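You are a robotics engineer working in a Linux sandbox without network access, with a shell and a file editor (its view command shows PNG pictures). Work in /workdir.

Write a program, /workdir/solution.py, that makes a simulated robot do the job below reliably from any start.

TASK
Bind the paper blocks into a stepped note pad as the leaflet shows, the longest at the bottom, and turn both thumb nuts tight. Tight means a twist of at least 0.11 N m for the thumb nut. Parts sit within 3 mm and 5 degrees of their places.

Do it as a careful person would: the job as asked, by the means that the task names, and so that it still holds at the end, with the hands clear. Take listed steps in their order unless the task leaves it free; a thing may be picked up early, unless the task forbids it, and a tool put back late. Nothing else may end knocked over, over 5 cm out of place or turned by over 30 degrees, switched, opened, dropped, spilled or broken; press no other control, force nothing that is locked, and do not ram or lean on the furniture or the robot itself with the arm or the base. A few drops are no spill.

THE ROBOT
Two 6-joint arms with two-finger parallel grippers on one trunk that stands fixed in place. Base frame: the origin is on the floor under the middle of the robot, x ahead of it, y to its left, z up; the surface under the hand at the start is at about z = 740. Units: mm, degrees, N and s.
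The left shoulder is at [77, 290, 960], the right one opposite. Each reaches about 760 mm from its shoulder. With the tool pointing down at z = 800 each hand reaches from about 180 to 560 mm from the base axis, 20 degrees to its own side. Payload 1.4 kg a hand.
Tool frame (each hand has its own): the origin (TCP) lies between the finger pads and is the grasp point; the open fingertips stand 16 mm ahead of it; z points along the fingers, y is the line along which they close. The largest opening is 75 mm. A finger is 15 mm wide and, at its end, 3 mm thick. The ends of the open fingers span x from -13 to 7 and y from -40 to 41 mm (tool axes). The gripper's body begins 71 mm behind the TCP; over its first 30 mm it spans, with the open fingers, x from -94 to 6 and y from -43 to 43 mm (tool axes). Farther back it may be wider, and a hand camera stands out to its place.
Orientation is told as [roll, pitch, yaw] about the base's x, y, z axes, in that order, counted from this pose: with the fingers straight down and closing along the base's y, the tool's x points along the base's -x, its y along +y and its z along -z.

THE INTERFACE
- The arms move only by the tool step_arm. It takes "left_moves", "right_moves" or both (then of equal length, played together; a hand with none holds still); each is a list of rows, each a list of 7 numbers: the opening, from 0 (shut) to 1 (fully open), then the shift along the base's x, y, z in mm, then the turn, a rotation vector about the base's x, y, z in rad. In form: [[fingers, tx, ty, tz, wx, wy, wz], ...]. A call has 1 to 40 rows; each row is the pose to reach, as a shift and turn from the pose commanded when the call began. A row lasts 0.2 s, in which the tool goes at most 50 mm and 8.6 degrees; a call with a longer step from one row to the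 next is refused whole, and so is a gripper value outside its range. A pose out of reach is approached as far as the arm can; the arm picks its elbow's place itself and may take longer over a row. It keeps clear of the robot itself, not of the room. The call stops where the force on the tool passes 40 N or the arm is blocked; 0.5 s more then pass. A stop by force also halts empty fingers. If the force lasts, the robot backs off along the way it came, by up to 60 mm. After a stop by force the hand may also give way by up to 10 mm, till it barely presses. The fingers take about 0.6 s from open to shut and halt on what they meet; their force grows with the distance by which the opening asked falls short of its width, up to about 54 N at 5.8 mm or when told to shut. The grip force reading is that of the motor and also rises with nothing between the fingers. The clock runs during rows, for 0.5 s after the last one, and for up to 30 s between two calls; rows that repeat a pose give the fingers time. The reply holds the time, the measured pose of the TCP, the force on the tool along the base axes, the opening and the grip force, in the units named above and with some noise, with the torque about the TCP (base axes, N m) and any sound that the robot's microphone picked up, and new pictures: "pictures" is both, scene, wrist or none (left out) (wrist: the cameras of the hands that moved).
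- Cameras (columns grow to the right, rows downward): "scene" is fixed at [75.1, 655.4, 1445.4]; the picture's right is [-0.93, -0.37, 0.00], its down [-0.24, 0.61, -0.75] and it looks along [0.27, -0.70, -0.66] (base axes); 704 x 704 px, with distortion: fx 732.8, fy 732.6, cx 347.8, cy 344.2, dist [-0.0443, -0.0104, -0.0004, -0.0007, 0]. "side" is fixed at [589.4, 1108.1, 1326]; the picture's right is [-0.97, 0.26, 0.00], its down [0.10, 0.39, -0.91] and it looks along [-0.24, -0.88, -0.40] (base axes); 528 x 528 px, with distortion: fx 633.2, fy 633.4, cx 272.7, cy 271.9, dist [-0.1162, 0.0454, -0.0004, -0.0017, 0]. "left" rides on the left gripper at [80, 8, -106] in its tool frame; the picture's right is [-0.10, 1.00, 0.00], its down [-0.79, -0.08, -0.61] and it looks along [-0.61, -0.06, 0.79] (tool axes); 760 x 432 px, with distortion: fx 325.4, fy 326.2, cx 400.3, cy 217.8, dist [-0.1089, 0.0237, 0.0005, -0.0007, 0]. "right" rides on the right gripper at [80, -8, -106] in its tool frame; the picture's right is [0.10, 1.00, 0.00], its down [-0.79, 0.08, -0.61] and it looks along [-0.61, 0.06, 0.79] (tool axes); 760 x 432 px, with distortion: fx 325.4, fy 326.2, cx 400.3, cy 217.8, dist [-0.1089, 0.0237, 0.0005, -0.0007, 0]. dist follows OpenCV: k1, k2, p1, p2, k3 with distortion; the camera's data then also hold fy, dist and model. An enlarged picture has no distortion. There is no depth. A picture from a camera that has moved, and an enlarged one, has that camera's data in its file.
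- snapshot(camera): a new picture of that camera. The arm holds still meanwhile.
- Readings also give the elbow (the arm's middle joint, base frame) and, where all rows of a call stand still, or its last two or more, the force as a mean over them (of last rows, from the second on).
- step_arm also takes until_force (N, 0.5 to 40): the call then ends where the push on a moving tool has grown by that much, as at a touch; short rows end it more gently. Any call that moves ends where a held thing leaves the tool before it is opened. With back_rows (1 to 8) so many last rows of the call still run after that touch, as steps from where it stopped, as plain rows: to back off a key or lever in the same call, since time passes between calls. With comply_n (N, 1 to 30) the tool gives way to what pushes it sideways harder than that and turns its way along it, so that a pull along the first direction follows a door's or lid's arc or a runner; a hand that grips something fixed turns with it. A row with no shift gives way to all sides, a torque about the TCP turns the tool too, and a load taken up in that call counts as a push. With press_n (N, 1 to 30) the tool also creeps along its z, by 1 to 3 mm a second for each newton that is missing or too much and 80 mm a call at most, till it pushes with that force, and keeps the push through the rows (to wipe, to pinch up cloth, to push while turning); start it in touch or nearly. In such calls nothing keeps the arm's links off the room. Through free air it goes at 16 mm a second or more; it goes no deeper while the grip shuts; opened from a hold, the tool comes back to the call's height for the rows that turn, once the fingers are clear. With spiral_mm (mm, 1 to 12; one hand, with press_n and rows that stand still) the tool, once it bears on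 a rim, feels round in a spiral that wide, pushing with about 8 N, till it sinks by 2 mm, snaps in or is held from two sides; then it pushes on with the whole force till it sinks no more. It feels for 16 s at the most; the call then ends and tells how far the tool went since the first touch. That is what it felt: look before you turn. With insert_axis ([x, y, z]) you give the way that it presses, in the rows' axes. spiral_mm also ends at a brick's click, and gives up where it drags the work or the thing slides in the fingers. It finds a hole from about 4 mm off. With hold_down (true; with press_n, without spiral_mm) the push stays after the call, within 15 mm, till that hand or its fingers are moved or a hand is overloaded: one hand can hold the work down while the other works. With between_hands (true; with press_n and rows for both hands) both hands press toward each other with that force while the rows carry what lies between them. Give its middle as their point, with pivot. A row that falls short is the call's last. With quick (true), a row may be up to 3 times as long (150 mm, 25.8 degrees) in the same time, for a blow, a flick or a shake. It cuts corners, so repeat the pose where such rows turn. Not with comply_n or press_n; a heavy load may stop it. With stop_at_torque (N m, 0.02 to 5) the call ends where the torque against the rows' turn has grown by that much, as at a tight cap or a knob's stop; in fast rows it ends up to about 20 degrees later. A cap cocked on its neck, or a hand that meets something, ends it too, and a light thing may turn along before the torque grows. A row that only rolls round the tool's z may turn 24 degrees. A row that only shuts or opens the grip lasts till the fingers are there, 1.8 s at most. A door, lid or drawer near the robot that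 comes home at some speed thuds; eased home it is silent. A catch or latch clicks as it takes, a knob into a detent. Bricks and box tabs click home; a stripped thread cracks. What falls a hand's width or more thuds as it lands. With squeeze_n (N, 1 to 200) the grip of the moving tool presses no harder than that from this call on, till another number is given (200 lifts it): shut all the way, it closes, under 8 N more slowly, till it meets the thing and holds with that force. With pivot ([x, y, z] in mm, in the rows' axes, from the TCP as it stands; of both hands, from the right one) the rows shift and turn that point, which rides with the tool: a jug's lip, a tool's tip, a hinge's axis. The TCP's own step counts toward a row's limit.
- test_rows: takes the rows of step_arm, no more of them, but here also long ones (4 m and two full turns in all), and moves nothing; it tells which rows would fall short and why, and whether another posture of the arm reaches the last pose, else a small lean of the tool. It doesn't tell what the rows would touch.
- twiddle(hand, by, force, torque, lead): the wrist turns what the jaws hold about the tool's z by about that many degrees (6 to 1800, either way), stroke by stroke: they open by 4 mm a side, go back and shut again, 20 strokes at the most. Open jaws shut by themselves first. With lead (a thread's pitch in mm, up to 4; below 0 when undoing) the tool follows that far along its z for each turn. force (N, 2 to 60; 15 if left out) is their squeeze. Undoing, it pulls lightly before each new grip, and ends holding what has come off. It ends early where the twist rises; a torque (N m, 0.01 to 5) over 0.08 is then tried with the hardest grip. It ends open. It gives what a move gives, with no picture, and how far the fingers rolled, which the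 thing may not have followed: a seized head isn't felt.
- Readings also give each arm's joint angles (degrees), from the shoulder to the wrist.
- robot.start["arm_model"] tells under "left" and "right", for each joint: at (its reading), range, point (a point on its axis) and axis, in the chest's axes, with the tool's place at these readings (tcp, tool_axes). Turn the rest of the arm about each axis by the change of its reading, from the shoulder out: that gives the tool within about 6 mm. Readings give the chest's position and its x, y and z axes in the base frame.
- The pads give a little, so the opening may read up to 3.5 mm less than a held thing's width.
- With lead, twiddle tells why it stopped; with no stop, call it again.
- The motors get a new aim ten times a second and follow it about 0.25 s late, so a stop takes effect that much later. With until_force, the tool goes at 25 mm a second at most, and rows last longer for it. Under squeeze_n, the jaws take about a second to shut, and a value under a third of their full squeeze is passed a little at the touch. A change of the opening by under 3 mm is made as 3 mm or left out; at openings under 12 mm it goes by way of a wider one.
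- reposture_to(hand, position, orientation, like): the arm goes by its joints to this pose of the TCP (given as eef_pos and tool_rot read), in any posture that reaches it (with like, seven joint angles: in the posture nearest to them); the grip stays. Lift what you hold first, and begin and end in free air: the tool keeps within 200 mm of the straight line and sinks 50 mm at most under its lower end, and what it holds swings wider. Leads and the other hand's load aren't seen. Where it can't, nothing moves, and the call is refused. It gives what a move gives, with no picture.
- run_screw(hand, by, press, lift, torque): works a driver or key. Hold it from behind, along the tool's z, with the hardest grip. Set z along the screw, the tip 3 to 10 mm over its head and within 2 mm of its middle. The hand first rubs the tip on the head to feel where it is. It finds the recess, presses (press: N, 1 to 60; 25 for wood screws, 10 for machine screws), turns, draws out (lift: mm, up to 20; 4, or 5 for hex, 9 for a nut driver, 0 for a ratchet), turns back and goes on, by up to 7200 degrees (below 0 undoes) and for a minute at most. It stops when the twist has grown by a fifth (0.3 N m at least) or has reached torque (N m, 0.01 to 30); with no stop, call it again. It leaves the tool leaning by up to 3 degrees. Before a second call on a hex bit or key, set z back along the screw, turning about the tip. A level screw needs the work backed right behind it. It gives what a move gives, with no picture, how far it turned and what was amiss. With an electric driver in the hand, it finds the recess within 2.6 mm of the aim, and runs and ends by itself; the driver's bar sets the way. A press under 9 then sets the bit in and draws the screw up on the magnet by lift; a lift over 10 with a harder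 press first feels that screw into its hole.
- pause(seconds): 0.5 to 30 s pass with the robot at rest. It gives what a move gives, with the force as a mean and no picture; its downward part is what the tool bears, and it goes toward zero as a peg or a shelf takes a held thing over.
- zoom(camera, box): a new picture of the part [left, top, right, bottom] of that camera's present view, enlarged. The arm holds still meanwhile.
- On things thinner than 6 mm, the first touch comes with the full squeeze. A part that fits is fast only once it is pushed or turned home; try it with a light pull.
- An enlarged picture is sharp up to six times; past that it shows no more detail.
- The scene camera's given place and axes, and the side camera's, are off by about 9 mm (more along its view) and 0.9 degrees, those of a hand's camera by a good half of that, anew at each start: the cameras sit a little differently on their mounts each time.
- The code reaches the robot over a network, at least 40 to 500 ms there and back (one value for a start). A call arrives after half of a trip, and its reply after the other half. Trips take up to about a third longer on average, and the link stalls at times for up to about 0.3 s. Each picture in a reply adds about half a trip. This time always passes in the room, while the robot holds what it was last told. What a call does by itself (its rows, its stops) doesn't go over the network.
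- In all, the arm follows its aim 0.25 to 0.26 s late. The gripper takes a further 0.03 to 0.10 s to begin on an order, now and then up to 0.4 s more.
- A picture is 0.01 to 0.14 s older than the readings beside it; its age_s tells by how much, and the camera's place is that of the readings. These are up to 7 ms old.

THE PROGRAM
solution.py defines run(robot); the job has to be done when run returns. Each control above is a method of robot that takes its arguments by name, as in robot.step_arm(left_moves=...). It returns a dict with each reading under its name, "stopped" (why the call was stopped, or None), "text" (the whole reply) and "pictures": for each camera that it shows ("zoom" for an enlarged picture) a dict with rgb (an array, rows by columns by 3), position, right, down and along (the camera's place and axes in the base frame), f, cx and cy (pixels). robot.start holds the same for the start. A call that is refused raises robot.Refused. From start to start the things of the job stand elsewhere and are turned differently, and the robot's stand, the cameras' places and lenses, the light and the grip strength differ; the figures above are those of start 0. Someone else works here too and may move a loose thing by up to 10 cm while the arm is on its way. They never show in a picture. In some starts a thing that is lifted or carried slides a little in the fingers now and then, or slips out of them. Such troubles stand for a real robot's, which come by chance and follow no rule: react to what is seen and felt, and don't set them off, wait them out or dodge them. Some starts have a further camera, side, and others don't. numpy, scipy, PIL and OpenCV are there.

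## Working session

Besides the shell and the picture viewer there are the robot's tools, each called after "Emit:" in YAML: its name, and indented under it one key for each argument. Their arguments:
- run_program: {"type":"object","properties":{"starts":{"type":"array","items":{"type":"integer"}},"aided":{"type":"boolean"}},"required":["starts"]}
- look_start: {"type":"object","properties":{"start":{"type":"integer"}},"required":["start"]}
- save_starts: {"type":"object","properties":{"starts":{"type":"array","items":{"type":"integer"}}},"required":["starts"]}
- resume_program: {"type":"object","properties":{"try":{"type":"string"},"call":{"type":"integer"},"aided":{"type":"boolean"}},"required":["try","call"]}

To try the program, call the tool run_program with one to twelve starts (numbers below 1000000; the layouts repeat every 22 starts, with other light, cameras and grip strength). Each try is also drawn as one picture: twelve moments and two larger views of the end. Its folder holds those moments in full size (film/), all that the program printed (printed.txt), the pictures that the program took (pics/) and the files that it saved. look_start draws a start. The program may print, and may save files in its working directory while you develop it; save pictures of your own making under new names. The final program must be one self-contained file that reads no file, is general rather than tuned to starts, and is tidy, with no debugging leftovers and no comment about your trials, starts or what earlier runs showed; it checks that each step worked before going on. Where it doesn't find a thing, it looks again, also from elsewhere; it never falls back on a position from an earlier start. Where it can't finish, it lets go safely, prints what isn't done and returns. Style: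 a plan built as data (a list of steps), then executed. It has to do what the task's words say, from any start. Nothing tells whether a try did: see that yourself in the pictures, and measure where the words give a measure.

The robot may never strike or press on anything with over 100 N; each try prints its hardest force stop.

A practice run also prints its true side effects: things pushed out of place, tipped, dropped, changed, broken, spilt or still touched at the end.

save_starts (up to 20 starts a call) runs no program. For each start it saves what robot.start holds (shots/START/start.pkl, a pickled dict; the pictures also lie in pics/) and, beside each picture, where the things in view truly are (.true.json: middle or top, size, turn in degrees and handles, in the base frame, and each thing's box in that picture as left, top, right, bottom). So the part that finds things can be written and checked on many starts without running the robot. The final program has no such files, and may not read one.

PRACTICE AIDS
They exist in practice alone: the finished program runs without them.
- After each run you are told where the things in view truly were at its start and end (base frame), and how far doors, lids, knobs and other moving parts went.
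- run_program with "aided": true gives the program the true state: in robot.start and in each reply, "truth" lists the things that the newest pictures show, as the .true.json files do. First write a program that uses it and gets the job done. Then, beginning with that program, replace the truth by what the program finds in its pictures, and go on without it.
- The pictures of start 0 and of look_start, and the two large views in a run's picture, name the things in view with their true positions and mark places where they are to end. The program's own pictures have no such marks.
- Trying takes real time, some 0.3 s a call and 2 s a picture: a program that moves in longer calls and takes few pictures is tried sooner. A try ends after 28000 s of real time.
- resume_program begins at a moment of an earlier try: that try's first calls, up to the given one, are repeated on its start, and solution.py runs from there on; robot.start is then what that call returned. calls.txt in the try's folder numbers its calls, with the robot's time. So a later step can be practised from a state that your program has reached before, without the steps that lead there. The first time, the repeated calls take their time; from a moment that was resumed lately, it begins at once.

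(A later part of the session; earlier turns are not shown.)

```bash
cd /workdir; cat src/a_geom.py src/b_arm.py src/c_view.py
```

```text
from itertools import islice

import cv2
import numpy as np
from scipy import fft
from scipy.optimize import minimize
from scipy.spatial.transform import Rotation

# ---------------------------------------------------------------- geometry

X, Y, Z = np.eye(3)
DOWN = np.diag([-1.0, 1.0, -1.0])           # tool axes at roll = pitch = yaw = 0
inv, norm, rad = np.linalg.inv, np.linalg.norm, np.radians


def rot(vector):
    return cv2.Rodrigues(np.asarray(vector, float))[0]


def rotvec(matrix):
    return Rotation.from_matrix(matrix).as_rotvec()


def frame(axes=np.eye(3), origin=(0, 0, 0)):
    pose = np.eye(4)
    pose[:3, :3], pose[:3, 3] = axes, origin
    return pose


def flat(origin, yaw=0.0):
    return frame(rot(Z * rad(yaw)), origin)


def tool(origin, yaw=0.0, tilt=0.0):
    """Tool pose with the fingers leaning forward by tilt about their closing line."""
    return frame(rot(Z * rad(yaw)) @ rot(-Y * rad(tilt)) @ DOWN, origin)


def twist(x):
    return frame(rot(x[3:6]), x[:3])


def shifted(pose, shift):
    return frame(origin=shift) @ pose


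def apply(pose, points):
    return np.asarray(points, float) @ pose[:3, :3].T + pose[:3, 3]


def spread_out(poses, points):
    """The points under each of the poses."""
    return points @ poses[:, :3, :3].transpose(0, 2, 1) + poses[:, None, :3, 3]


def scattered(pose, steps):
    """The pose moved by each of the steps."""
    poses = np.tile(pose, (len(steps), 1, 1))
    poses[:, :3, :3] = Rotation.from_rotvec(steps[:, 3:]).as_matrix() @ pose[:3, :3]
    poses[:, :3, 3] += steps[:, :3]
    return poses


def grid(*ranges):
    return np.stack(np.meshgrid(*ranges, indexing="ij"), -1).reshape(-1, len(ranges)).astype(float)


def batches(poses):
    return np.array_split(np.array(poses), len(poses) // 500 + 1)


def offset(goal, pose):
    """Shift and rotation vector, in the outer axes, that take pose to goal."""
    return np.r_[goal[:3, 3] - pose[:3, 3], rotvec(goal[:3, :3] @ pose[:3, :3].T)]


def moved(pose, step):
    return frame(rot(step[3:]) @ pose[:3, :3], pose[:3, 3] + step[:3])


def yaw_of(pose):
    """Heading of a pose's y axis from the outer y axis, in degrees."""
    return np.degrees(np.arctan2(-pose[0, 1], pose[1, 1]))


def lean_of(pose):
    return np.degrees(np.arccos(np.clip(pose[2, 2], -1, 1)))


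def wrap(angle, period=360.0):
    return (angle + period / 2) % period - period / 2


# ---------------------------------------------------------------- arms

DECK_FRONT, DECK_TOP = 197, 872         # a hand's camera must keep before or above these, in the base frame


class Trouble(Exception):
    """A step did not work."""


class Arm:
    """One arm, moved in the job frame.

    The readings are off by joint offsets, sag and backlash; a Kalman filter learns these from the
    pictures. Friction makes each joint trail its aim, so the aim is set ahead the way the joint goes;
    a second filter learns by how much.
    """
    JOINTS = [0, 1, 3, 4, 5, 6]
    OFFSET, SAG, BASE, FLANGE, BACKLASH, DRIFT = (slice(6 * k, 6 * k + 6) for k in range(6))
    SPREAD = np.r_[[2.0] * 6, [1.0] * 6, [12.0] * 3, [0.015] * 3, [2.0] * 3, [0.008] * 3, [0.08] * 6, [0.06] * 6]

    def __init__(self, robot, name):
        start, model = robot.start, robot.start["arm_model"][name]
        chest = frame(np.array(start["chest axes"]).T, start["chest position"])
        self.robot, self.name, self.to_job = robot, name, np.eye(4)
        self.way = 1 if name == "left" else -1
        self.rest = np.array(model["at"])[self.JOINTS]
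        self.low, self.high = np.array(model["range"])[self.JOINTS].T
        self.points = apply(chest, np.array(model["point"])[self.JOINTS])
        self.axes = np.array(model["axis"])[self.JOINTS] @ chest[:3, :3].T
        self.axes /= norm(self.axes, axis=1)[:, None]
        self.tip = chest @ frame(rot(rotvec(np.array(model["tool_axes"]).T)), model["tcp"])
        self.errors, self.doubt = np.zeros(len(self.SPREAD)), np.diag(self.SPREAD ** 2)
        self.errors[self.BACKLASH][0] = 0.1
        self.side = np.zeros(6)                     # the way each joint last went, -1 to 1
        self.bias, self.friction = np.zeros(6), np.array([0.12, 0.5, 0.2, 0.22, 0.2, 0.18])
        self.lag_doubt = np.diag(np.r_[[4.0] * 3, [0.01] * 3, 0.3 * self.friction] ** 2)
        self.motors = np.array(start[name + "_joint angles"])[self.JOINTS]
        self.read(start)
        self.command, self.grip = self.read_pose, 1.0
        self.mount = inv(self.read_pose) @ camera_pose(start["pictures"][name])
        self.read_mount = self.mount.copy()

    def chain(self, angles, pose=np.eye(4)):
        axes, points = np.empty((6, 3)), np.empty((6, 3))
        for k in range(6):
            axes[k], points[k] = pose[:3, :3] @ self.axes[k], apply(pose, self.points[k])
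            turn = rot(self.axes[k] * rad(angles[k] - self.rest[k]))
            pose = pose @ frame(turn, self.points[k] - turn @ self.points[k])
        pose = pose @ self.tip
        return pose, rad(np.c_[np.cross(axes, pose[:3, 3] - points), axes].T)

    def loads(self, angles):
        """Roughly how hard the hand's weight turns each joint."""
        pose, jacobian = self.chain(angles)
        return -np.degrees(jacobian[2] + np.cross(jacobian[3:].T, pose[:3, :3] @ (-44, 0, -110))[:, 2]) / 200

    def model(self, angles):
        """True tool pose in the job frame at these link angles, and its Jacobian."""
        e = self.errors
        true = angles + e[self.OFFSET] + e[self.SAG] * self.loads(angles) + e[self.DRIFT]
        pose, jacobian = self.chain(true, self.to_job @ twist(e[self.BASE]))
        return pose @ twist(e[self.FLANGE]), jacobian

    def solve(self, goal, angles=None, model=None, margin=1.5):
        """Joint angles for a pose, and by how much they miss it."""
        angles = (self.angles if angles is None else angles).copy()
        weight = np.array([1, 1, 1, 200, 200, 200])
        for _ in range(25):
            pose, jacobian = (model or self.model)(angles)
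            miss, jacobian = offset(goal, pose) * weight, jacobian * weight[:, None]
            if norm(miss) < 0.02:
                break
            step = np.linalg.solve(jacobian.T @ jacobian + 1e-3 * min(norm(miss), 50) * np.eye(6), jacobian.T @ miss)
            new = np.clip(angles + step / max(1, abs(step).max() / 20), self.low + margin, self.high - margin)
            if abs(new - angles).max() < 0.002:
                break
            angles = new
        return angles, norm(miss)

    @property
    def angles(self):
        return self.motors - self.errors[self.BACKLASH] * self.side

    @property
    def pose(self):
        return self.model(self.angles)[0]

    def clears_deck(self, angles):
        """Whether the camera keeps off the deck that the arms stand on."""
        x, _, z = apply(self.chain(angles)[0], self.read_mount[:3, 3])
        return x > DECK_FRONT or z > DECK_TOP

    def heading_to(self, point):
        """The heading from the shoulder to a point."""
        x, y, _ = point - apply(self.to_job, self.points[0])
        return np.degrees(np.arctan2(y, x))

    def read(self, reply):
        self.reply = reply
        turn = Rotation.from_euler("xyz", reply[self.name + "_tool_rot"], degrees=True).as_matrix()
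        self.opening = reply[self.name + "_opening"]
        self.note(frame(turn @ DOWN, reply[self.name + "_eef_pos"]), np.array(reply[self.name + "_joint angles"])[self.JOINTS])

    def note(self, read_pose, guess):
        """Take in where the motors put the tool; guess: their angles, roughly."""
        self.read_pose = read_pose
        motors = self.solve(read_pose, guess, self.chain, margin=-5)[0]
        keep = np.ones(len(self.SPREAD))
        keep[self.DRIFT] = np.exp(-0.02 - norm(motors - self.motors) / 25)
        self.errors *= keep
        self.doubt = self.doubt * np.outer(keep, keep) + np.diag((1 - keep ** 2) * self.SPREAD ** 2)
        self.motors = motors

    def sensitivity(self):
        """How the tool's pose depends on the errors."""
        pose, jacobian = self.model(self.angles)
        base, turn = self.to_job, pose[:3, :3]
        swing = np.c_[np.cross(base[:3, :3].T, pose[:3, 3] - base[:3, 3]), base[:3, :3].T].T
        return np.c_[jacobian, jacobian * self.loads(self.angles), np.r_[base[:3, :3], np.zeros((3, 3))], swing,
                     np.kron(np.eye(2), turn), -jacobian * self.side, jacobian]

    def learn(self, pose, spread):
        """Take in a measured tool pose with its covariance."""
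        first = self.errors.copy()
        for _ in range(3):
            slope = self.sensitivity()
            gain = self.doubt @ slope.T @ inv(slope @ self.doubt @ slope.T + spread)
            self.errors = first + gain @ (offset(pose, self.pose) + slope @ (self.errors - first))
        self.doubt -= gain @ slope @ self.doubt
        self.doubt = (self.doubt + self.doubt.T) / 2

    def play(self, path, grip=None, free=True, hold=0, **options):
        """Run through joint angles, one set a row. free: nothing but friction holds the arm back."""
        self.grip = self.grip if grip is None else grip / 75
        start = last = self.angles
        aim, commands = self.motors, [self.command]
        for angles in path:
            going = abs(angles - last) > 0.01
            self.side = np.where(going, np.sign(angles - last), self.side)
            aim = np.where(going, angles + (self.friction + self.errors[self.BACKLASH]) * self.side, aim)
            last, begin = np.where(going, angles, last), commands[-1]
            step = offset(moved(self.chain(aim)[0], self.bias), begin)
            count = int(max(norm(step[:3]) / 49, np.degrees(norm(step[3:])) / 8.4)) + 1
            commands += [moved(begin, step * (k + 1) / count) for k in range(count)]
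        commands += commands[-1:] * hold
        for first in range(1, len(commands), 40):
            rows = [[self.grip, *map(float, offset(pose, self.command))] for pose in commands[first:first + 40]]
            self.read(self.robot.step_arm(**{self.name + "_moves": rows}, pictures="none", **options))
            self.command = commands[first + len(rows) - 1]
            stopped = self.reply["stopped"] or next((told for key, told in self.reply.items() if "out of reach" in key), None)
            if stopped:
                self.command = moved(self.read_pose, self.bias)
                return stopped
        if free:
            self.learn_lag(last + self.errors[self.BACKLASH] * self.side, last - start)
        return None

    def learn_lag(self, wanted, change):
        """Learn from where the motors came to rest how far the command must lead them."""
        pose, jacobian = self.chain(wanted)
        slid = abs(change) > 0.1
        slope = np.c_[np.eye(6), jacobian * self.side * slid]
        self.lag_doubt[:6, :6] += (0.02 + norm(change) / 60) * np.diag([0.6, 0.6, 1.5] + [0.002] * 3) ** 2
        noise = np.diag([0.8, 0.8, 1.2] + [0.002] * 3) ** 2 + jacobian * np.where(slid, 0.003, 1.0) @ jacobian.T
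        gain = self.lag_doubt @ slope.T @ inv(slope @ self.lag_doubt @ slope.T + noise)
        step = gain @ offset(pose, self.read_pose)
        self.bias, self.friction = self.bias + step[:6], np.clip(self.friction + step[6:], 0.03, 1.5)
        self.lag_doubt -= gain @ slope @ self.lag_doubt

    def fingers(self, opening, pictures="none", **options):
        """Open or shut the fingers, with the arm at rest."""
        self.grip = opening / 75
        self.read(self.robot.step_arm(**{self.name + "_moves": [[self.grip] + [0.0] * 6] * 3}, pictures=pictures, **options))

    def glide(self, point, target, dive=0.8, step=0.6, **options):
        """Lower a point that rides with the tool to a target, tipping the tool's nose down by dive degrees.

        The tipping keeps shoulder, elbow and wrist all sliding one way, which makes the move repeatable.
        """
        path, angles, begin = [], self.angles, apply(self.pose, point)
        count = int(norm(target - begin) / step) + 1
        for part in np.arange(1, count + 1) / count:
            for _ in range(2):
                pose, jacobian = self.model(angles)
                lever = jacobian[:3, :4] + np.cross(jacobian[3:, :4].T, pose[:3, :3] @ point).T
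                miss = np.r_[begin + part * (target - begin) - apply(pose, point), part * dive - (angles - self.angles)[1:4].sum()]
                angles = angles + np.r_[np.linalg.solve(np.r_[lever, [[0, 1, 1, 1]]], miss), 0, 0]
            path.append(angles)
        if abs(angles - self.angles)[0] * norm(lever[:, 0]) < 0.25:
            path = [np.r_[self.angles[0], angles[1:]] for angles in path]
        return self.play(path, hold=1, comply_n=30, **options)

    def nose_up(self, goal, point, degrees):
        """The goal, tipped back about a point of the tool so that glides bring it level."""
        axis = self.model(self.solve(goal)[0])[1][3:, 1]
        centre = apply(goal, point)
        return frame(origin=centre) @ frame(rot(-axis / norm(axis) * rad(degrees))) @ frame(origin=-centre) @ goal

    def line(self, goals, step=40.0, turn=7.0):
        """Joint angles along straight lines through the goals, slowing toward the end."""
        path, pose, angles = [], self.pose, self.angles
        for index, goal in enumerate(goals):
            change = offset(goal, pose)
            count = int(np.ceil(max(norm(change[:3]) / step, np.degrees(norm(change[3:])) / turn, 1e-3)))
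            parts = list(np.arange(1, count + 1) / count)
            if index == len(goals) - 1:
                size = max(norm(change[:3]), 300 * norm(change[3:]), 1e-3)
                parts[-1:] = [1 - left / size for left in (8, 2.5, 0.7) if left < 0.6 * size / count] + [1]
            for part in parts:
                angles, miss = self.solve(moved(pose, change * part), angles)
                if miss > (4.0 if part == 1 and index == len(goals) - 1 else 15.0):
                    raise Trouble(f"the {self.name} hand cannot reach there")
                path.append(angles)
            pose = goal
        return path

    def go(self, *goals, step=40.0, turn=7.0, **options):
        """Move through the goals. Returns why the move was stopped, if it was."""
        return self.play(self.line(goals, step, turn), **options)

    def waypoints(self, start, goal):
        """Poses on a straight line that turn the way the joints can."""
        first, last = self.solve(start)[0], self.solve(goal, self.rest)[0]
        count = int(abs(last - first).max() / 40) + 1
        return [frame(self.model(first + part * (last - first))[0][:3, :3], (start + part * (goal - start))[:3, 3])
                for part in np.arange(1, count) / count]


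# ---------------------------------------------------------------- pictures

WHITE = (-0.14, 0.24)       # tints are counted from that of the racks' wood


def camera_pose(shot):
    return frame(rot(rotvec(np.array([shot["right"], shot["down"], shot["along"]]).T)), shot["position"])


class View:
    """A picture with its lens and its camera's pose in the job frame."""

    def __init__(self, shot, pose, cast=(0, 0)):
        self.rgb, self.pose, self.cast = shot["rgb"], pose, cast
        self.focal = np.array([shot["f"], shot.get("fy", shot["f"])], float)
        self.centre = np.array([shot["cx"], shot["cy"]], float)
        self.dist = np.array(shot.get("dist", np.zeros(5)), float)
        self.image = cv2.GaussianBlur(self.rgb.astype(np.float32), (0, 0), 0.7)
        self.free = np.ones(self.rgb.shape[:2], np.uint8)       # zero where the hand is in the way
        self.free[:3] = self.free[-3:] = self.free[:, :3] = self.free[:, -3:] = 0
        self.fields = {}

    def project(self, points, pose=None):
        pose = self.pose if pose is None else pose
        local = (np.asarray(points, float) - pose[:3, 3]) @ pose[:3, :3]
        depth = np.maximum(local[..., 2], 1e-3)
        x, y = local[..., 0] / depth, local[..., 1] / depth
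        k1, k2, p1, p2, k3 = self.dist
        r2 = np.minimum(x * x + y * y, 3.0)
        gain = 1 + r2 * (k1 + r2 * (k2 + r2 * k3))
        bent = np.stack([x * gain + 2 * p1 * x * y + p2 * (r2 + 2 * x * x),
                         y * gain + p1 * (r2 + 2 * y * y) + 2 * p2 * x * y], -1)
        return np.clip(bent * self.focal + self.centre, -2e4, 2e4)

    def sample(self, pixels, image=None, method=cv2.INTER_LINEAR):
        shape = pixels.shape[:-1]
        grid = pixels.reshape(shape[0], -1, 2).astype(np.float32)
        values = cv2.remap(self.image if image is None else image, grid, None, method)
        return values.reshape(shape + values.shape[2:])

    def shows(self, pixels):
        return self.sample(pixels, self.free, cv2.INTER_NEAREST) > 0

    def directions(self, blur):
        """For each pixel, the direction across the edges near it (as a doubled angle) times their clearness."""
        if blur not in self.fields:
            logs = np.log(self.image + 20)
            dx, dy = (cv2.Sobel(logs, -1, k, 1 - k, scale=1 / 8) for k in (1, 0))
            field = np.dstack([(dx * dx - dy * dy).sum(2), (2 * dx * dy).sum(2)])
            field *= (self.free / ((dx * dx + dy * dy).sum(2) + 0.05 ** 2))[..., None]
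            self.fields[blur] = cv2.GaussianBlur(field, (0, 0), blur)
        return self.fields[blur]

    def tints(self):
        """For each pixel, the logs of red and of blue over green, less the camera's colour cast."""
        logs = np.log(self.image + 6)
        return logs[..., ::2] - logs[..., 1:2] - np.float32(self.cast)

    def likeness(self, tint):
        """For each pixel, how like this tint it is (0 to 1), be it under a sheen, and whether it is free."""
        if tint not in self.fields:
            away, paler = self.tints() - np.float32(tint), np.subtract(WHITE, tint) + 1e-6
            away = away - np.clip(away @ paler / (paler @ paler), 0, 0.3)[..., None] * paler
            like = np.exp(-0.5 * (away ** 2).sum(2) / (0.06 + 0.06 * norm(tint)) ** 2)
            self.fields[tint] = np.dstack([like * self.free, self.free]).astype(np.float32)
        return self.fields[tint]

    def cover(self, points, grow=5):
        """Leave out what lies behind the hull of these points."""
        ahead = (points - self.pose[:3, 3]) @ self.pose[:3, 2] > 5
        if ahead.sum() > 2:
            hull = cv2.convexHull(self.project(points[ahead]).astype(np.int32))
            cv2.fillConvexPoly(self.free, hull, 0)
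            cv2.polylines(self.free, [hull], True, 0, 2 * grow)


# An edge is a row of: point, direction, kind.
STEP, RIDGE, DARK_LEFT = 0, 1, 2


def segment(a, b, spacing, kind=STEP, trim=1.0):
    a, b = np.array(a, float), np.array(b, float)
    length = norm(b - a)
    count = max(1, round(length / spacing))
    places = trim + (length - 2 * trim) * (np.arange(count) + 0.5) / count
    return np.c_[a + np.outer(places, b - a) / length, np.tile((b - a) / length, (count, 1)), np.full(count, kind)]


def ring(centre, radius, count):
    angle = (np.arange(count) + 0.5) * 2 * np.pi / count
    out = np.c_[np.cos(angle), np.sin(angle), np.zeros(count)]
    return np.c_[centre + radius * out, np.cross(Z, out), np.full(count, STEP)]


def corners(box):
    return np.array([(x, y, z) for z in box[4:6] for x, y in
                     ((box[0], box[2]), (box[1], box[2]), (box[1], box[3]), (box[0], box[3]))], float)


def box_edges(box, spacing):
    c = corners(box)
    return np.vstack([segment(c[level + k], c[level + (k + 1) % 4], spacing) for level in (0, 4) for k in range(4)])


def flanks(centre, radius, low, high, eye, spacing):
    """The two outlines of an upright cylinder as seen from the eye."""
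    toward = np.r_[eye[:2] - centre[:2], 0]
    lean = min(radius / norm(toward), 0.9)
    toward /= norm(toward)
    places = [np.r_[centre[:2], 0] + radius * (lean * toward + way * np.sqrt(1 - lean ** 2) * np.cross(Z, toward))
              for way in (1, -1)]
    return np.vstack([segment(place + Z * low, place + Z * high, spacing, trim=0.3) for place in places])


def hidden(points, eye, boxes):
    boxes = np.array(boxes, float).reshape(-1, 6)
    sight = eye - points
    sight = np.where(abs(sight) < 1e-6, 1e-6, sight)[:, None]
    a, b = (boxes[:, 0::2] + 0.15 - points[:, None]) / sight, (boxes[:, 1::2] - 0.15 - points[:, None]) / sight
    enter, leave = np.minimum(a, b).max(2), np.maximum(a, b).min(2)
    return ((enter < leave) & (leave > 0) & (enter < 1)).any(1)


def edge_peaks(view, edges, camera, reach):
    """Across each edge: where the picture changes most, and how clearly."""
    at = view.project(edges[:, :3], camera)
    along = view.project(edges[:, :3] + 0.1 * edges[:, 3:6], camera) - at
    along /= norm(along, axis=1)[:, None] + 1e-9
    across, steps = np.c_[-along[:, 1], along[:, 0]], np.arange(-reach - 2, reach + 2.01, 0.5)
    line = at[:, None] + steps[None, :, None] * across[:, None]
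    colour = sum(view.sample(line + k * along[:, None], method=cv2.INTER_CUBIC) for k in (-1.5, 0, 1.5)) / 3
    grey = colour.mean(2)
    level = cv2.blur(grey, (17, 1))[:, 4:-4] + 20
    change = colour[:, 5:-3] - colour[:, 3:-5]
    before, here, after = grey[:, :-8], grey[:, 4:-4], grey[:, 8:]
    ridge = 0.9 * (2 * here - before - after) * (here > np.maximum(before, after))
    kind = edges[:, 6:7]
    response = np.where(kind == STEP, norm(change, axis=2), np.where(kind == RIDGE, ridge, -1.7 * change.mean(2)))
    a, b, c = response[:, :-2], response[:, 1:-1], response[:, 2:]
    peak = (b > a) & (b >= c)
    places = steps[5:-5] + 0.25 * (a - c) / np.where(peak, a - 2 * b + c, -1) * peak
    contrast = b / level[:, 1:-1]
    return at, across, places, peak * (contrast > 0.03) * contrast ** 2 / (contrast ** 2 + 0.08 ** 2)


def fit_edges(sights, pose, prior, widths, expected=None):
    """Fit a body's pose to its edges in some views.

    sights: pairs of a view and the edges (in the body's frame) to look for in it; prior: covariance
    of the pose about the expected one, in the body's frame; widths: search widths in pixels, wide
    to narrow. Returns the pose, the information gained, and the share of edges that were found.
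    """
    expected, trust = pose if expected is None else expected, inv(prior)
    probes = np.array([0.1, 0.1, 0.1, 0.001, 0.001, 0.001])
    for width in widths:
        found = []
        for view, edges in sights:
            camera = inv(pose) @ view.pose
            edges = edges[view.shows(view.project(edges[:, :3], camera))]
            if len(edges):
                at, across, places, weights = edge_peaks(view, edges, camera, int(2.5 * width) + 2)
                slope = [((view.project(edges[:, :3], inv(twist(probe)) @ camera) - at) * across).sum(1)
                         for probe in np.diag(probes)]
                found.append((np.array(slope).T / probes, places, weights))
        if not found:
            return expected, np.zeros((6, 6)), 0.0
        slope, places, weights = map(np.vstack, zip(*found))
        away, change = offset(inv(expected) @ pose, np.eye(4)), np.zeros(6)
        for _ in range(6):
            pull = weights * np.exp(-0.5 * ((places - (slope @ change)[:, None]) / width) ** 2)
            mass = pull.sum(1)
            target, sure = (pull * places).sum(1) / (mass + 1e-9), mass / (mass + 0.15)
            scaled = slope.T * sure / (2 * width) ** 2
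            change = np.linalg.solve(scaled @ slope + trust, scaled @ target - trust @ away)
        pose = pose @ twist(change)
    return pose, scaled @ slope, float(np.mean(sure * (abs(target - slope @ change) < width)))


def edge_scores(view, edges, poses, blur):
    """How well the edges lie along the picture's own edges, for a body at each of many poses."""
    scores, field = [], view.directions(blur)
    for batch in batches(poses):
        at, ahead = (view.project(spread_out(batch, edges[:, :3] + step * edges[:, 3:6])) for step in (0, 0.1))
        dx, dy = np.moveaxis(ahead - at, -1, 0)
        seen = view.sample(at, field)
        scores.append(((seen[..., 0] * (dy * dy - dx * dx) - seen[..., 1] * 2 * dx * dy) / (dx * dx + dy * dy + 1e-12)).mean(1))
    return np.concatenate(scores)


def carried(pose):
    """Matrix that turns a small twist in this pose's own frame into one about the outer origin."""
    turn = pose[:3, :3]
    return np.block([[turn, np.cross(pose[:3, 3], turn.T).T], [np.zeros((3, 3)), turn]])


def spread_of(shift, turn):
    """Covariance of a pose from standard deviations in mm and degrees."""
    return np.diag(np.r_[np.broadcast_to(shift, 3), rad(np.broadcast_to(turn, 3))] ** 2)


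# ---------------------------------------------------------------- the gripper as its own camera sees it

FINGER = np.array([(-47.9, 0.2, -45), (-27.0, 0.2, -15), (-20.0, 0.2, 0), (-5.7, 0.2, 16), (5.2, 0.2, 16),
                   (5.2, 3.0, 16), (4.8, 6.6, -2.9), (4.6, 8.2, -10.8), (3.9, 23.1, -45)])
FINGER_ROOT = np.array([(5, 0, -72), (5, 26, -55), (5, 12, -72), (-60, 0, -60)])
PALM = (-94, 6, -45, 45, -72, -57)


def finger(points, opening, way):
    return (points + Y * opening / 2) * (1, way, 1)


def finger_edges(opening):
    outlines = [finger(FINGER, opening, way)[::way] for way in (1, -1)]
    return np.vstack([segment(a, b, 1.2, DARK_LEFT, 0.6) for line in outlines for a, b in zip(line, line[1:])])


def cover_hand(view, pose, opening):
    for way in (1, -1):
        for points in (FINGER[1:-1], np.r_[FINGER[[0, 1, -2, -1]], FINGER_ROOT, [(5, 0, -12)]]):
            view.cover(apply(pose, finger(points, opening, way)), 4)
    view.cover(apply(pose, corners(PALM)))
```

```bash
cd /workdir; cat src/d_jig.py src/e_hand.py src/f_parts.py
```

```text
# ---------------------------------------------------------------- the jig
# Job frame: origin on the table under the middle of the back board, x toward the posts, z up.

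TABLE_HEIGHT = 740
MAT, MAT_TOP, TABLE_FRONT = (-183, 106, -330, 330), 0.85, -203
RACK, RACK_TOP, RAIL_TOP, RAILS = (-143, 80, 68, 304), 4, 14, (72, 19, -74, -89, -128)
LEAFLET_FOOT, LEAFLET_HALF, LEAFLET_LEAN, WALL = 101.5, 210, rad(27), -488
BOARD = (-72, 72, -30, 30, 0, 8)
POST_X, POST_Y, POST_TOP, POST_RADIUS = 59, 20, 46, 2.4


def jig_boxes():
    boxes = [BOARD]
    for way in (1, -1):
        span = sorted((way * RACK[2], way * RACK[3]))
        boxes += [(*RACK[:2], *span, 0, RACK_TOP)] + [(x - 3, x + 3, *span, RACK_TOP, RAIL_TOP) for x in RAILS]
        boxes += [(-40, 40, *sorted((way * 30.4, way * 41.5)), 0, 7.6), (*sorted((way * 72.4, way * 83.5)), -20, 20, 0, 7.6)]
    return boxes


def jig_lines():
    outline = corners((*MAT, MAT_TOP, MAT_TOP))[:4]
    lines = [box_edges(box, 4 if abs(box[2]) < 60 else 8) for box in JIG_BOXES]
    lines += [segment(outline[k - 1], outline[k], 8) for k in range(4)]
    lines += [segment((TABLE_FRONT, -400, 0), (TABLE_FRONT, 400, 0), 10)]
    lines += [segment((x, -315, MAT_TOP), (x, 315, MAT_TOP), 6, RIDGE) for x in np.arange(-158.4, 93, 50)]
    lines += [segment((-167, y, MAT_TOP), (93, y, MAT_TOP), 6, RIDGE) for y in np.arange(-285.2, 315, 50)]
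    lines = np.vstack(lines)
    return lines[(lines[:, 0] < LEAFLET_FOOT) | (abs(lines[:, 1]) > LEAFLET_HALF + 10)]


JIG_BOXES = jig_boxes()
JIG_LINES = jig_lines()
POSTS = [(np.eye(4), (POST_X - 3, POST_X + 3, y - 3, y + 3, 0, POST_TOP)) for y in (POST_Y, -POST_Y)]
FIXTURES = [(np.eye(4), box) for box in JIG_BOXES + [(*MAT, 0, MAT_TOP)]] + POSTS
PAD = [(np.eye(4), (-84, 84, -42, 42, 0, POST_TOP))]


def jig_edges(eye, things=()):
    """The jig's edges that the eye sees past the jig itself and past things, given as (pose, box)."""
    posts = [flanks(np.array([POST_X, y]), POST_RADIUS, 10, 39, eye, 3) for y in (POST_Y, -POST_Y)]
    edges = np.vstack([JIG_LINES] + posts)
    edges = edges[~hidden(edges[:, :3], eye, JIG_BOXES)]
    for pose, box in things:
        grown = np.array(box) + (-1.5, 1.5, -1.5, 1.5, -1, 1)
        edges = edges[~hidden(apply(inv(pose), edges[:, :3]), apply(inv(pose), eye), grown)]
    return edges


def jig_pattern():
    """Points on the jig, each with whether it is wood (or paper) rather than dark mat."""
    x, y = (g.ravel() for g in np.meshgrid(np.arange(-198, 100, 7.0), np.arange(-343, 346, 7.0)))
    raised = np.any([(x > b[0]) & (x < b[1]) & (y > b[2]) & (y < b[3]) for b in JIG_BOXES], 0)
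    wood = raised | (x < MAT[0]) | (abs(y) > MAT[3])
    keep = (x < 60) | (abs(y) < RACK[2])
    return np.c_[x, y, 6.0 * raised][keep], wood[keep] * 1.0


PATTERN, PATTERN_WOOD = jig_pattern()


def pattern_matcher(view, blur, stride=1):
    """A function that tells how well the pattern of wood and mat fits the view, for the jig at each of some poses."""
    colour = cv2.GaussianBlur(view.image, (0, 0), 1) + 8
    vivid = np.ptp(colour, axis=2) / colour.max(2)
    warm = np.maximum((colour[..., 0] - colour[..., 2]) / (colour[..., 0] + colour[..., 2]), vivid - 0.45)
    free = view.free.astype(np.float32)
    warm = cv2.GaussianBlur(warm.clip(-0.2, 0.25) * free, (0, 0), blur) / (cv2.GaussianBlur(free, (0, 0), blur) + 1e-3)
    layers, wood = np.dstack([warm, free]), PATTERN_WOOD[::stride]

    def match(poses):
        points = spread_out(poses, PATTERN[::stride])
        value, seen = np.moveaxis(view.sample(view.project(points), layers), -1, 0)
        weight = seen / np.maximum(((points - view.pose[:3, 3]) ** 2).sum(2), 1)
        weight /= weight.sum(1, keepdims=True) + 1e-12
        a, b = (x - (weight * x).sum(1, keepdims=True) for x in (value, wood))
        ab, aa, bb = ((weight * x).sum(1) for x in (a * b, a * a, b * b))
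        return ab / np.sqrt(aa * bb + 1e-9) * np.minimum(1, 2.5 * seen.mean(1))
    return lambda poses: np.concatenate([match(batch) for batch in batches(poses)])


def guess_jig(views, count=4):
    """The likeliest poses of the jig on the table, from views placed above the table's top."""
    poses = np.array([flat((x, y, 0), yaw) for x in range(340, 641, 20) for y in range(-420, 421, 20)
                      for yaw in range(-60, 61, 10)])
    matchers = [pattern_matcher(view, 5, 7) for view in views]
    scores, guesses = sum(np.maximum(match(poses), 0) ** 2 for match in matchers), []
    steps = np.array([flat((x, y, 0), yaw) for x in range(-15, 16, 5) for y in range(-15, 16, 5) for yaw in range(-8, 9, 2)])
    for _ in range(count):
        best = poses[np.argmax(scores)]
        scores[norm(poses[:, :3, 3] - best[:3, 3], axis=1) < 70] = -1
        near = sum(np.maximum(match(best @ steps), 0) ** 2 for match in matchers)
        guesses.append((near.max(), best @ steps[np.argmax(near)]))
    LOG("jig", None, None, None, *[(round(g[0], 2), np.round(g[1][:2, 3]).tolist(), round(yaw_of(g[1]))) for g in guesses])
    return [pose for _, pose in sorted(guesses, key=lambda guess: -guess[0])]


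def align_roughly(view):
    """The jig's pose that best fits its pattern in a view whose camera may be turned and shifted somewhat."""
    def nudged(pose, x):
        return view.pose @ twist(x) @ inv(view.pose) @ pose

    turns = rad(np.arange(-8, 8.1, 2))
    poses = [nudged(np.eye(4), np.r_[0, 0, 0, a, b, c]) for a in turns for b in turns for c in turns[1:-1]]
    best = poses[np.argmax(pattern_matcher(view, 5, 3)(poses))]
    scale = np.array([4, 4, 4, 0.012, 0.012, 0.012])
    for blur in (4, 2):
        match = pattern_matcher(view, blur)
        fit = minimize(lambda x: 2e-4 * x @ x - match([nudged(best, x * scale)])[0], np.zeros(6), method="Powell",
                       options=dict(xtol=0.05, ftol=1e-3))
        best = nudged(best, fit.x * scale)
    return best


# ---------------------------------------------------------------- an arm with its camera

FOUND = 0.4          # share of a body's edges that must be seen


class Hand(Arm):
    """An arm that finds itself in the job frame with its own camera."""
    cast = (0, 0)           # the tint of the racks' wood in this camera
    part = hold = width = None          # what it holds, that part's pose in the tool's frame, and how wide it is

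    def holds(self):
        return self.width - 4.5 < self.opening < self.width + 3

    def play(self, path, *arguments, **options):
        stopped = super().play(path, *arguments, **options)
        if stopped:
            LOG("stopped", None, None, None, stopped, self.opening, self.pose[:3, 3])
        if self.part and (not self.holds()):
            raise Trouble(f"the {self.part.name} slipped out of the {self.name} hand")
        return stopped

    def move(self, *goals, **options):
        """Move through the goals, which nothing should stop."""
        stopped = self.go(*goals, **options)
        if stopped:
            raise Trouble(f"the {self.name} arm was stopped on its way: {stopped}")

    def let_go(self, rise=50):
        """Open the fingers and rise."""
        self.part = None
        self.fingers(open_for(self.width))
        self.move(shifted(self.pose, Z * rise))

    def swing(self, grip, centre, to, **options):
        """Swing the tool, at this pose in a nut's frame, about the nut's axis to a heading."""
        now = to + wrap(yaw_of(self.pose @ inv(grip)) - to)
        headings = np.linspace(now, to, int(abs(to - now) / 7.5) + 2)[1:]
        return self.go(*[flat(centre, heading) @ grip for heading in headings], turn=8.0, **options)

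    def view_of(self, shot):
        pose = self.pose
        view = View(shot, pose @ self.mount @ inv(self.read_pose @ self.read_mount) @ camera_pose(shot), self.cast)
        cover_hand(view, pose, self.opening)
        return view

    def snapshot(self):
        shot = self.robot.snapshot(camera=self.name)["pictures"][self.name]
        LOG("  creep", None, None, None, offset(camera_pose(shot) @ inv(self.read_mount), self.read_pose))
        self.note(camera_pose(shot) @ inv(self.read_mount), self.motors)
        return shot

    def enlarge(self, view, points, margin=12):
        """An enlarged picture of where these points lie in the view."""
        pixels = view.project(points)
        size = np.array(view.rgb.shape[1::-1], float)
        middle = (pixels.min(0) + pixels.max(0)) / 2
        half = size / 2 * np.clip(((np.ptp(pixels, axis=0) + 2 * margin) / size).max(), 1 / 6, 1)
        middle = np.clip(middle, half, size - half)
        box = [int(round(v)) for v in (*(middle - half), *(middle + half))]
        return self.robot.zoom(camera=self.name, box=box)["pictures"]["zoom"]

    def close_up(self, view, points, margin=12):
        """An enlarged view of these points, from where the hand still stands."""
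        close = self.view_of(self.enlarge(view, points, margin))
        close.pose = view.pose @ inv(self.pose @ self.mount) @ close.pose
        return close

    def find_fingers(self):
        """Find how the camera sits on the hand, from the outline of the fingers. Returns whether it did."""
        self.fingers(75, pictures="wrist")
        shot = self.reply["pictures"][self.name]
        LOG("mount", None, None, None, self.read_mount[:3, 3], (inv(self.read_pose) @ camera_pose(shot))[:3, 3])
        self.read_mount = inv(self.read_pose) @ camera_pose(shot)
        view, edges = View(shot, self.read_mount), finger_edges(self.opening)
        grey = cv2.GaussianBlur(np.log(view.image.mean(2) + 10), (0, 0), 1.5)
        along = view.project(edges[:, :3] + 0.1 * edges[:, 3:6]) - view.project(edges[:, :3])
        across = 2 * np.c_[-along[:, 1], along[:, 0]] / norm(along, axis=1)[:, None]

        def contrast(pose):
            at = view.project(edges[:, :3], pose)
            return np.clip(view.sample((at - across)[None], grey) - view.sample((at + across)[None], grey), -0.3, 0.5).mean()

        shifts = grid(range(-15, 16), range(-15, 16), range(-18, 19, 4))
        view.pose = max((self.read_mount @ frame(origin=shift) for shift in shifts), key=contrast)
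        prior = carried(view.pose) @ spread_of((5, 5, 8), 0.5) @ carried(view.pose).T
        pose, _, _ = fit_edges([(view, edges)], np.eye(4), prior, (2, 1.5, 1, 0.7))
        close = self.enlarge(view, apply(pose, edges[edges[:, 2] > -20, :3]))
        close = View(close, view.pose @ inv(camera_pose(shot)) @ camera_pose(close))
        pose, _, share = fit_edges([(view, edges), (close, edges)], pose, prior, (2, 1.5, 1.5), np.eye(4))
        LOG("fingers", None, None, None, self.name, share)
        if share > 0.55:
            self.mount = inv(pose) @ view.pose
        return share > 0.55

    def find_cast(self, view):
        pixels = view.project(PATTERN[(PATTERN[:, 2] > 0) & (abs(PATTERN[:, 1]) > RACK[2])])
        self.cast = np.median(view.sample(pixels[None, view.shows(pixels)], view.tints())[0], 0) + view.cast

    def locate(self, shots, things=(), rough=False):
        """Learn where the hand truly is from the jig in its pictures. Returns the views and the share of edges found."""
        views = [self.view_of(shot) for shot in shots]
        pose, slope = self.pose, self.sensitivity()
        to_job = carried(frame(origin=pose[:3, 3]))
        prior = to_job @ (4 * slope @ self.doubt @ slope.T + spread_of(1, 0.2)) @ to_job.T
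        guess = align_roughly(views[0]) if rough else np.eye(4)
        edges = jig_edges(apply(inv(guess), views[0].pose[:3, 3]), things)
        widths = (4, 3, 2, 1.5, 1, 0.7, 0.7)
        fits = [fit_edges([(views[0], edges)], guess, prior, widths, np.eye(4))]
        if fits[0][2] < 0.55:
            fits += [fit_edges([(views[0], edges)], shifted(guess, 5 * way), 4 * prior, (6, 5) + widths, np.eye(4))
                     for way in (0 * X, X, -X, Y, -Y, Z, -Z)]
        seen, information, share = max(fits, key=lambda fit: fit[2])
        if len(views) > 1:
            seen, information, _ = fit_edges([(view, edges) for view in views], seen, prior, widths[3:], np.eye(4))
        if share > FOUND:
            self.learn(inv(seen) @ pose, inv(to_job.T @ information @ to_job + inv(spread_of(50, 20))) + spread_of(0.05, 0.02))
            for view in views:
                view.pose = inv(seen) @ view.pose
        return views, share


# ---------------------------------------------------------------- the parts
# A part's frame: origin in the middle of its underside, x toward its holes, z up.

HOLE_RADIUS, HOLE_INSET, WIDTH, LABEL = 3.25, 10.5, 56, (-26.4, 2.2, -22.3, 22.3)
NUT_RADIUS, NUT_HEIGHT, COLLAR_RADIUS, COLLAR_HEIGHT = 8, 15, 5.5, 5
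BRASS, NUT_CORNER = (0.09, -0.56), flat((-2, 0, 5.5))
PLATES = [          # from the bottom up: name, length, thickness, tint, and whether it has a label
    ("purple paper block", 134, 3, (0.08, 0.68)), ("blue paper block", 126, 3, (-0.41, 0.62)),
    ("teal paper block", 118, 3, (-0.72, 0.30)), ("green paper block", 110, 3, (-0.51, -0.04)),
    ("yellow paper block", 102, 3, (0.02, -0.46)), ("orange paper block", 94, 3, (0.32, -0.27)),
    ("red paper block", 86, 3, (0.58, 0.19)), ("pink paper block", 78, 3, (0.19, 0.38)),
    ("front cover", 70, 2, (0.09, -0.12), True), ("binding bar", 22, 5, (0.14, -0.17))]


def rectangle(box, count):
    """The edges round a box's top, with so many points on each."""
    top = corners(box)[4:]
    return np.vstack([segment(top[k - 1], top[k], norm(top[k] - top[k - 1]) / count) for k in range(4)])


class Part:
    pose = None             # where it was last seen
    mounted = False         # whether it is on the posts
    ways = (0,)             # the turns that leave its outline alike but not the part


class Plate(Part):
    """A paper block, the cover or the bar: a flat box with two holes."""
    squeeze, lean, smooth = 10, 10, True

    def __init__(self, name, length, thickness, tint, label=False):
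        self.name, self.length, self.thickness = name, length, thickness
        self.box = (-length / 2, length / 2, -WIDTH / 2, WIDTH / 2, 0, thickness)
        self.two_way = length < WIDTH           # the bar has its holes along its middle
        self.headings, self.ways = (range(0, 180, 6), (0,)) if self.two_way else (range(0, 360, 6), (0, 180))
        self.holes = X * (0 if self.two_way else length / 2 - HOLE_INSET)
        self.spots = self.holes + grid([0], (POST_Y, -POST_Y), [thickness])
        self.marks = np.vstack([ring(spot, HOLE_RADIUS, 12) for spot in self.spots])
        face = grid(np.linspace(-1, 1, 2 if self.two_way else 7) * (length / 2 - 3.5), np.linspace(-24.5, 24.5, 7), [thickness])
        self.patches = [(tint, face)]
        if label:
            self.marks = np.vstack([self.marks, rectangle((*LABEL, 0, thickness), 8)])
            self.patches = [(tint, face[face[:, 0] > 9]), (WHITE, grid((-20, -5), (-15, -5, 5, 15), [thickness]))]
        self.features = np.split(rectangle(self.box, 12), 4) + [self.marks]
        self.outline = np.vstack(self.features)
        self.around = rectangle(np.add(self.box, (-4, 4, -4, 4, 0, 0)), 6)[:, :3]

    def edges(self, eye):
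        edges = np.vstack([box_edges(self.box, 1.5), self.marks])
        return edges[~hidden(edges[:, :3], eye, self.box)]

    def grips(self):
        """Ways to hold it: cost, frame of the fingertips' lowest corner, width held, and turns that leave it alike."""
        if self.two_way:
            return [(cost + dear, flat((0, 0, 0), yaw) @ flat((x, 0, -depth)), width, (0, 180))
                    for dear, yaw, width, x in ((0, 0, WIDTH, -2.5), (0, 180, WIDTH, -2.5), (30, 90, self.length, -3),
                                                (30, -90, self.length, -3))
                    for cost, depth in ((0, 2), (2, -0.7), (25, -2))]
        return [(cost + 0.25 * abs(x + 4) + 0.5 * max(0, x - self.holes[0] + 25), flat((x, 0, -depth)), WIDTH, (0,))
                for x in np.arange(-28, 21, 4.0) if x > 6 - self.length / 2
                for cost, depth in ((0, 4.5), (25, 1.5), (50, -0.6))]


class Nut(Part):
    """A thumb nut. It is knurled, and so is best measured in pictures that are not enlarged."""
    name, thickness, squeeze, lean, smooth = "thumb nut", NUT_HEIGHT, 25, 0.1, False
    box, holes, spots, headings = (-NUT_RADIUS, NUT_RADIUS, -NUT_RADIUS, NUT_RADIUS, 0, NUT_HEIGHT), np.zeros(3), np.zeros((0, 3)), [0]
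    outline = ring(Z * NUT_HEIGHT, NUT_RADIUS - 0.7, 24)
    features = [outline]
    around = ring(Z * 11, NUT_RADIUS + 6, 16)[:, :3]
    patches = [(BRASS, np.vstack([ring(Z * height, radius, 8) for height, radius in ((NUT_HEIGHT, 4.5), (7, 4))])[:, :3])]

    def grips(self):
        return [(abs(yaw) / 15, flat((0, 0, 0), yaw) @ NUT_CORNER, 2 * NUT_RADIUS, (-yaw,)) for yaw in range(-120, 121, 15)]

    def edges(self, eye):
        rims = np.vstack([ring(np.zeros(3), COLLAR_RADIUS, 36), ring(Z * COLLAR_HEIGHT, NUT_RADIUS - 0.15, 48)])
        edges = np.vstack([rims[((eye - rims[:, :3]) * rims[:, :3] * (1, 1, 0)).sum(1) > 0],
                           flanks(np.zeros(3), COLLAR_RADIUS, 0, COLLAR_HEIGHT, eye, 0.7)])
        sight = eye - edges[:, :3]
        under = edges[:, :2] + sight[:, :2] * (COLLAR_HEIGHT - edges[:, 2:3]) / np.maximum(sight[:, 2:], 1e-3)
        return np.vstack([edges[norm(under, axis=1) > NUT_RADIUS - 0.3], ring(Z * NUT_HEIGHT, NUT_RADIUS - 0.7, 48),
                          flanks(np.zeros(3), NUT_RADIUS - 0.1, COLLAR_HEIGHT, NUT_HEIGHT - 1, eye, 1)])


def fit_part(part, views, pose, prior, widths=(3, 2, 1.5, 1), expected=None):
    """Fit a part's pose to views. Returns the pose and the share of its edges that were found."""
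    sights = [(view, part.edges(apply(inv(pose), view.pose[:3, 3]))) for view in views]
    pose, _, share = fit_edges(sights, pose, prior, widths, expected)
    return pose, share


def fit_held(part, views, tool_pose, hold, slack):
    """Fit a part that lies between the fingers and may have slid or tipped there by about slack (mm, degrees)."""
    centred = hold.copy()
    centred[1, 3] = 0
    slides, tips = np.linspace(-slack, slack, 13), rad(np.linspace(-slack, slack, 7))
    poses = [tool_pose @ frame(rot(Y * tip), TIP + (x, 0, z)) @ shifted(centred, -TIP) for x in slides for z in slides for tip in tips]
    edges = part.edges(apply(inv(tool_pose @ hold), views[0].pose[:3, 3]))[::2]
    scores = sum(edge_scores(view, edges, poses, slack / 4 * (1 + 2 * k)) for k, view in enumerate(views))
    starts = [tool_pose @ centred] + [poses[k] for k in np.argsort(-scores)[:4]]
    axes = np.kron(np.eye(2), hold[:3, :3])
    prior = axes.T @ spread_of((slack, 0.6, slack), (1.2, slack, 1.2)) @ axes
    return max((fit_part(part, views, start, prior, (4, 3, 2, 1.5, 1)) for start in starts), key=lambda fit: fit[1])
```

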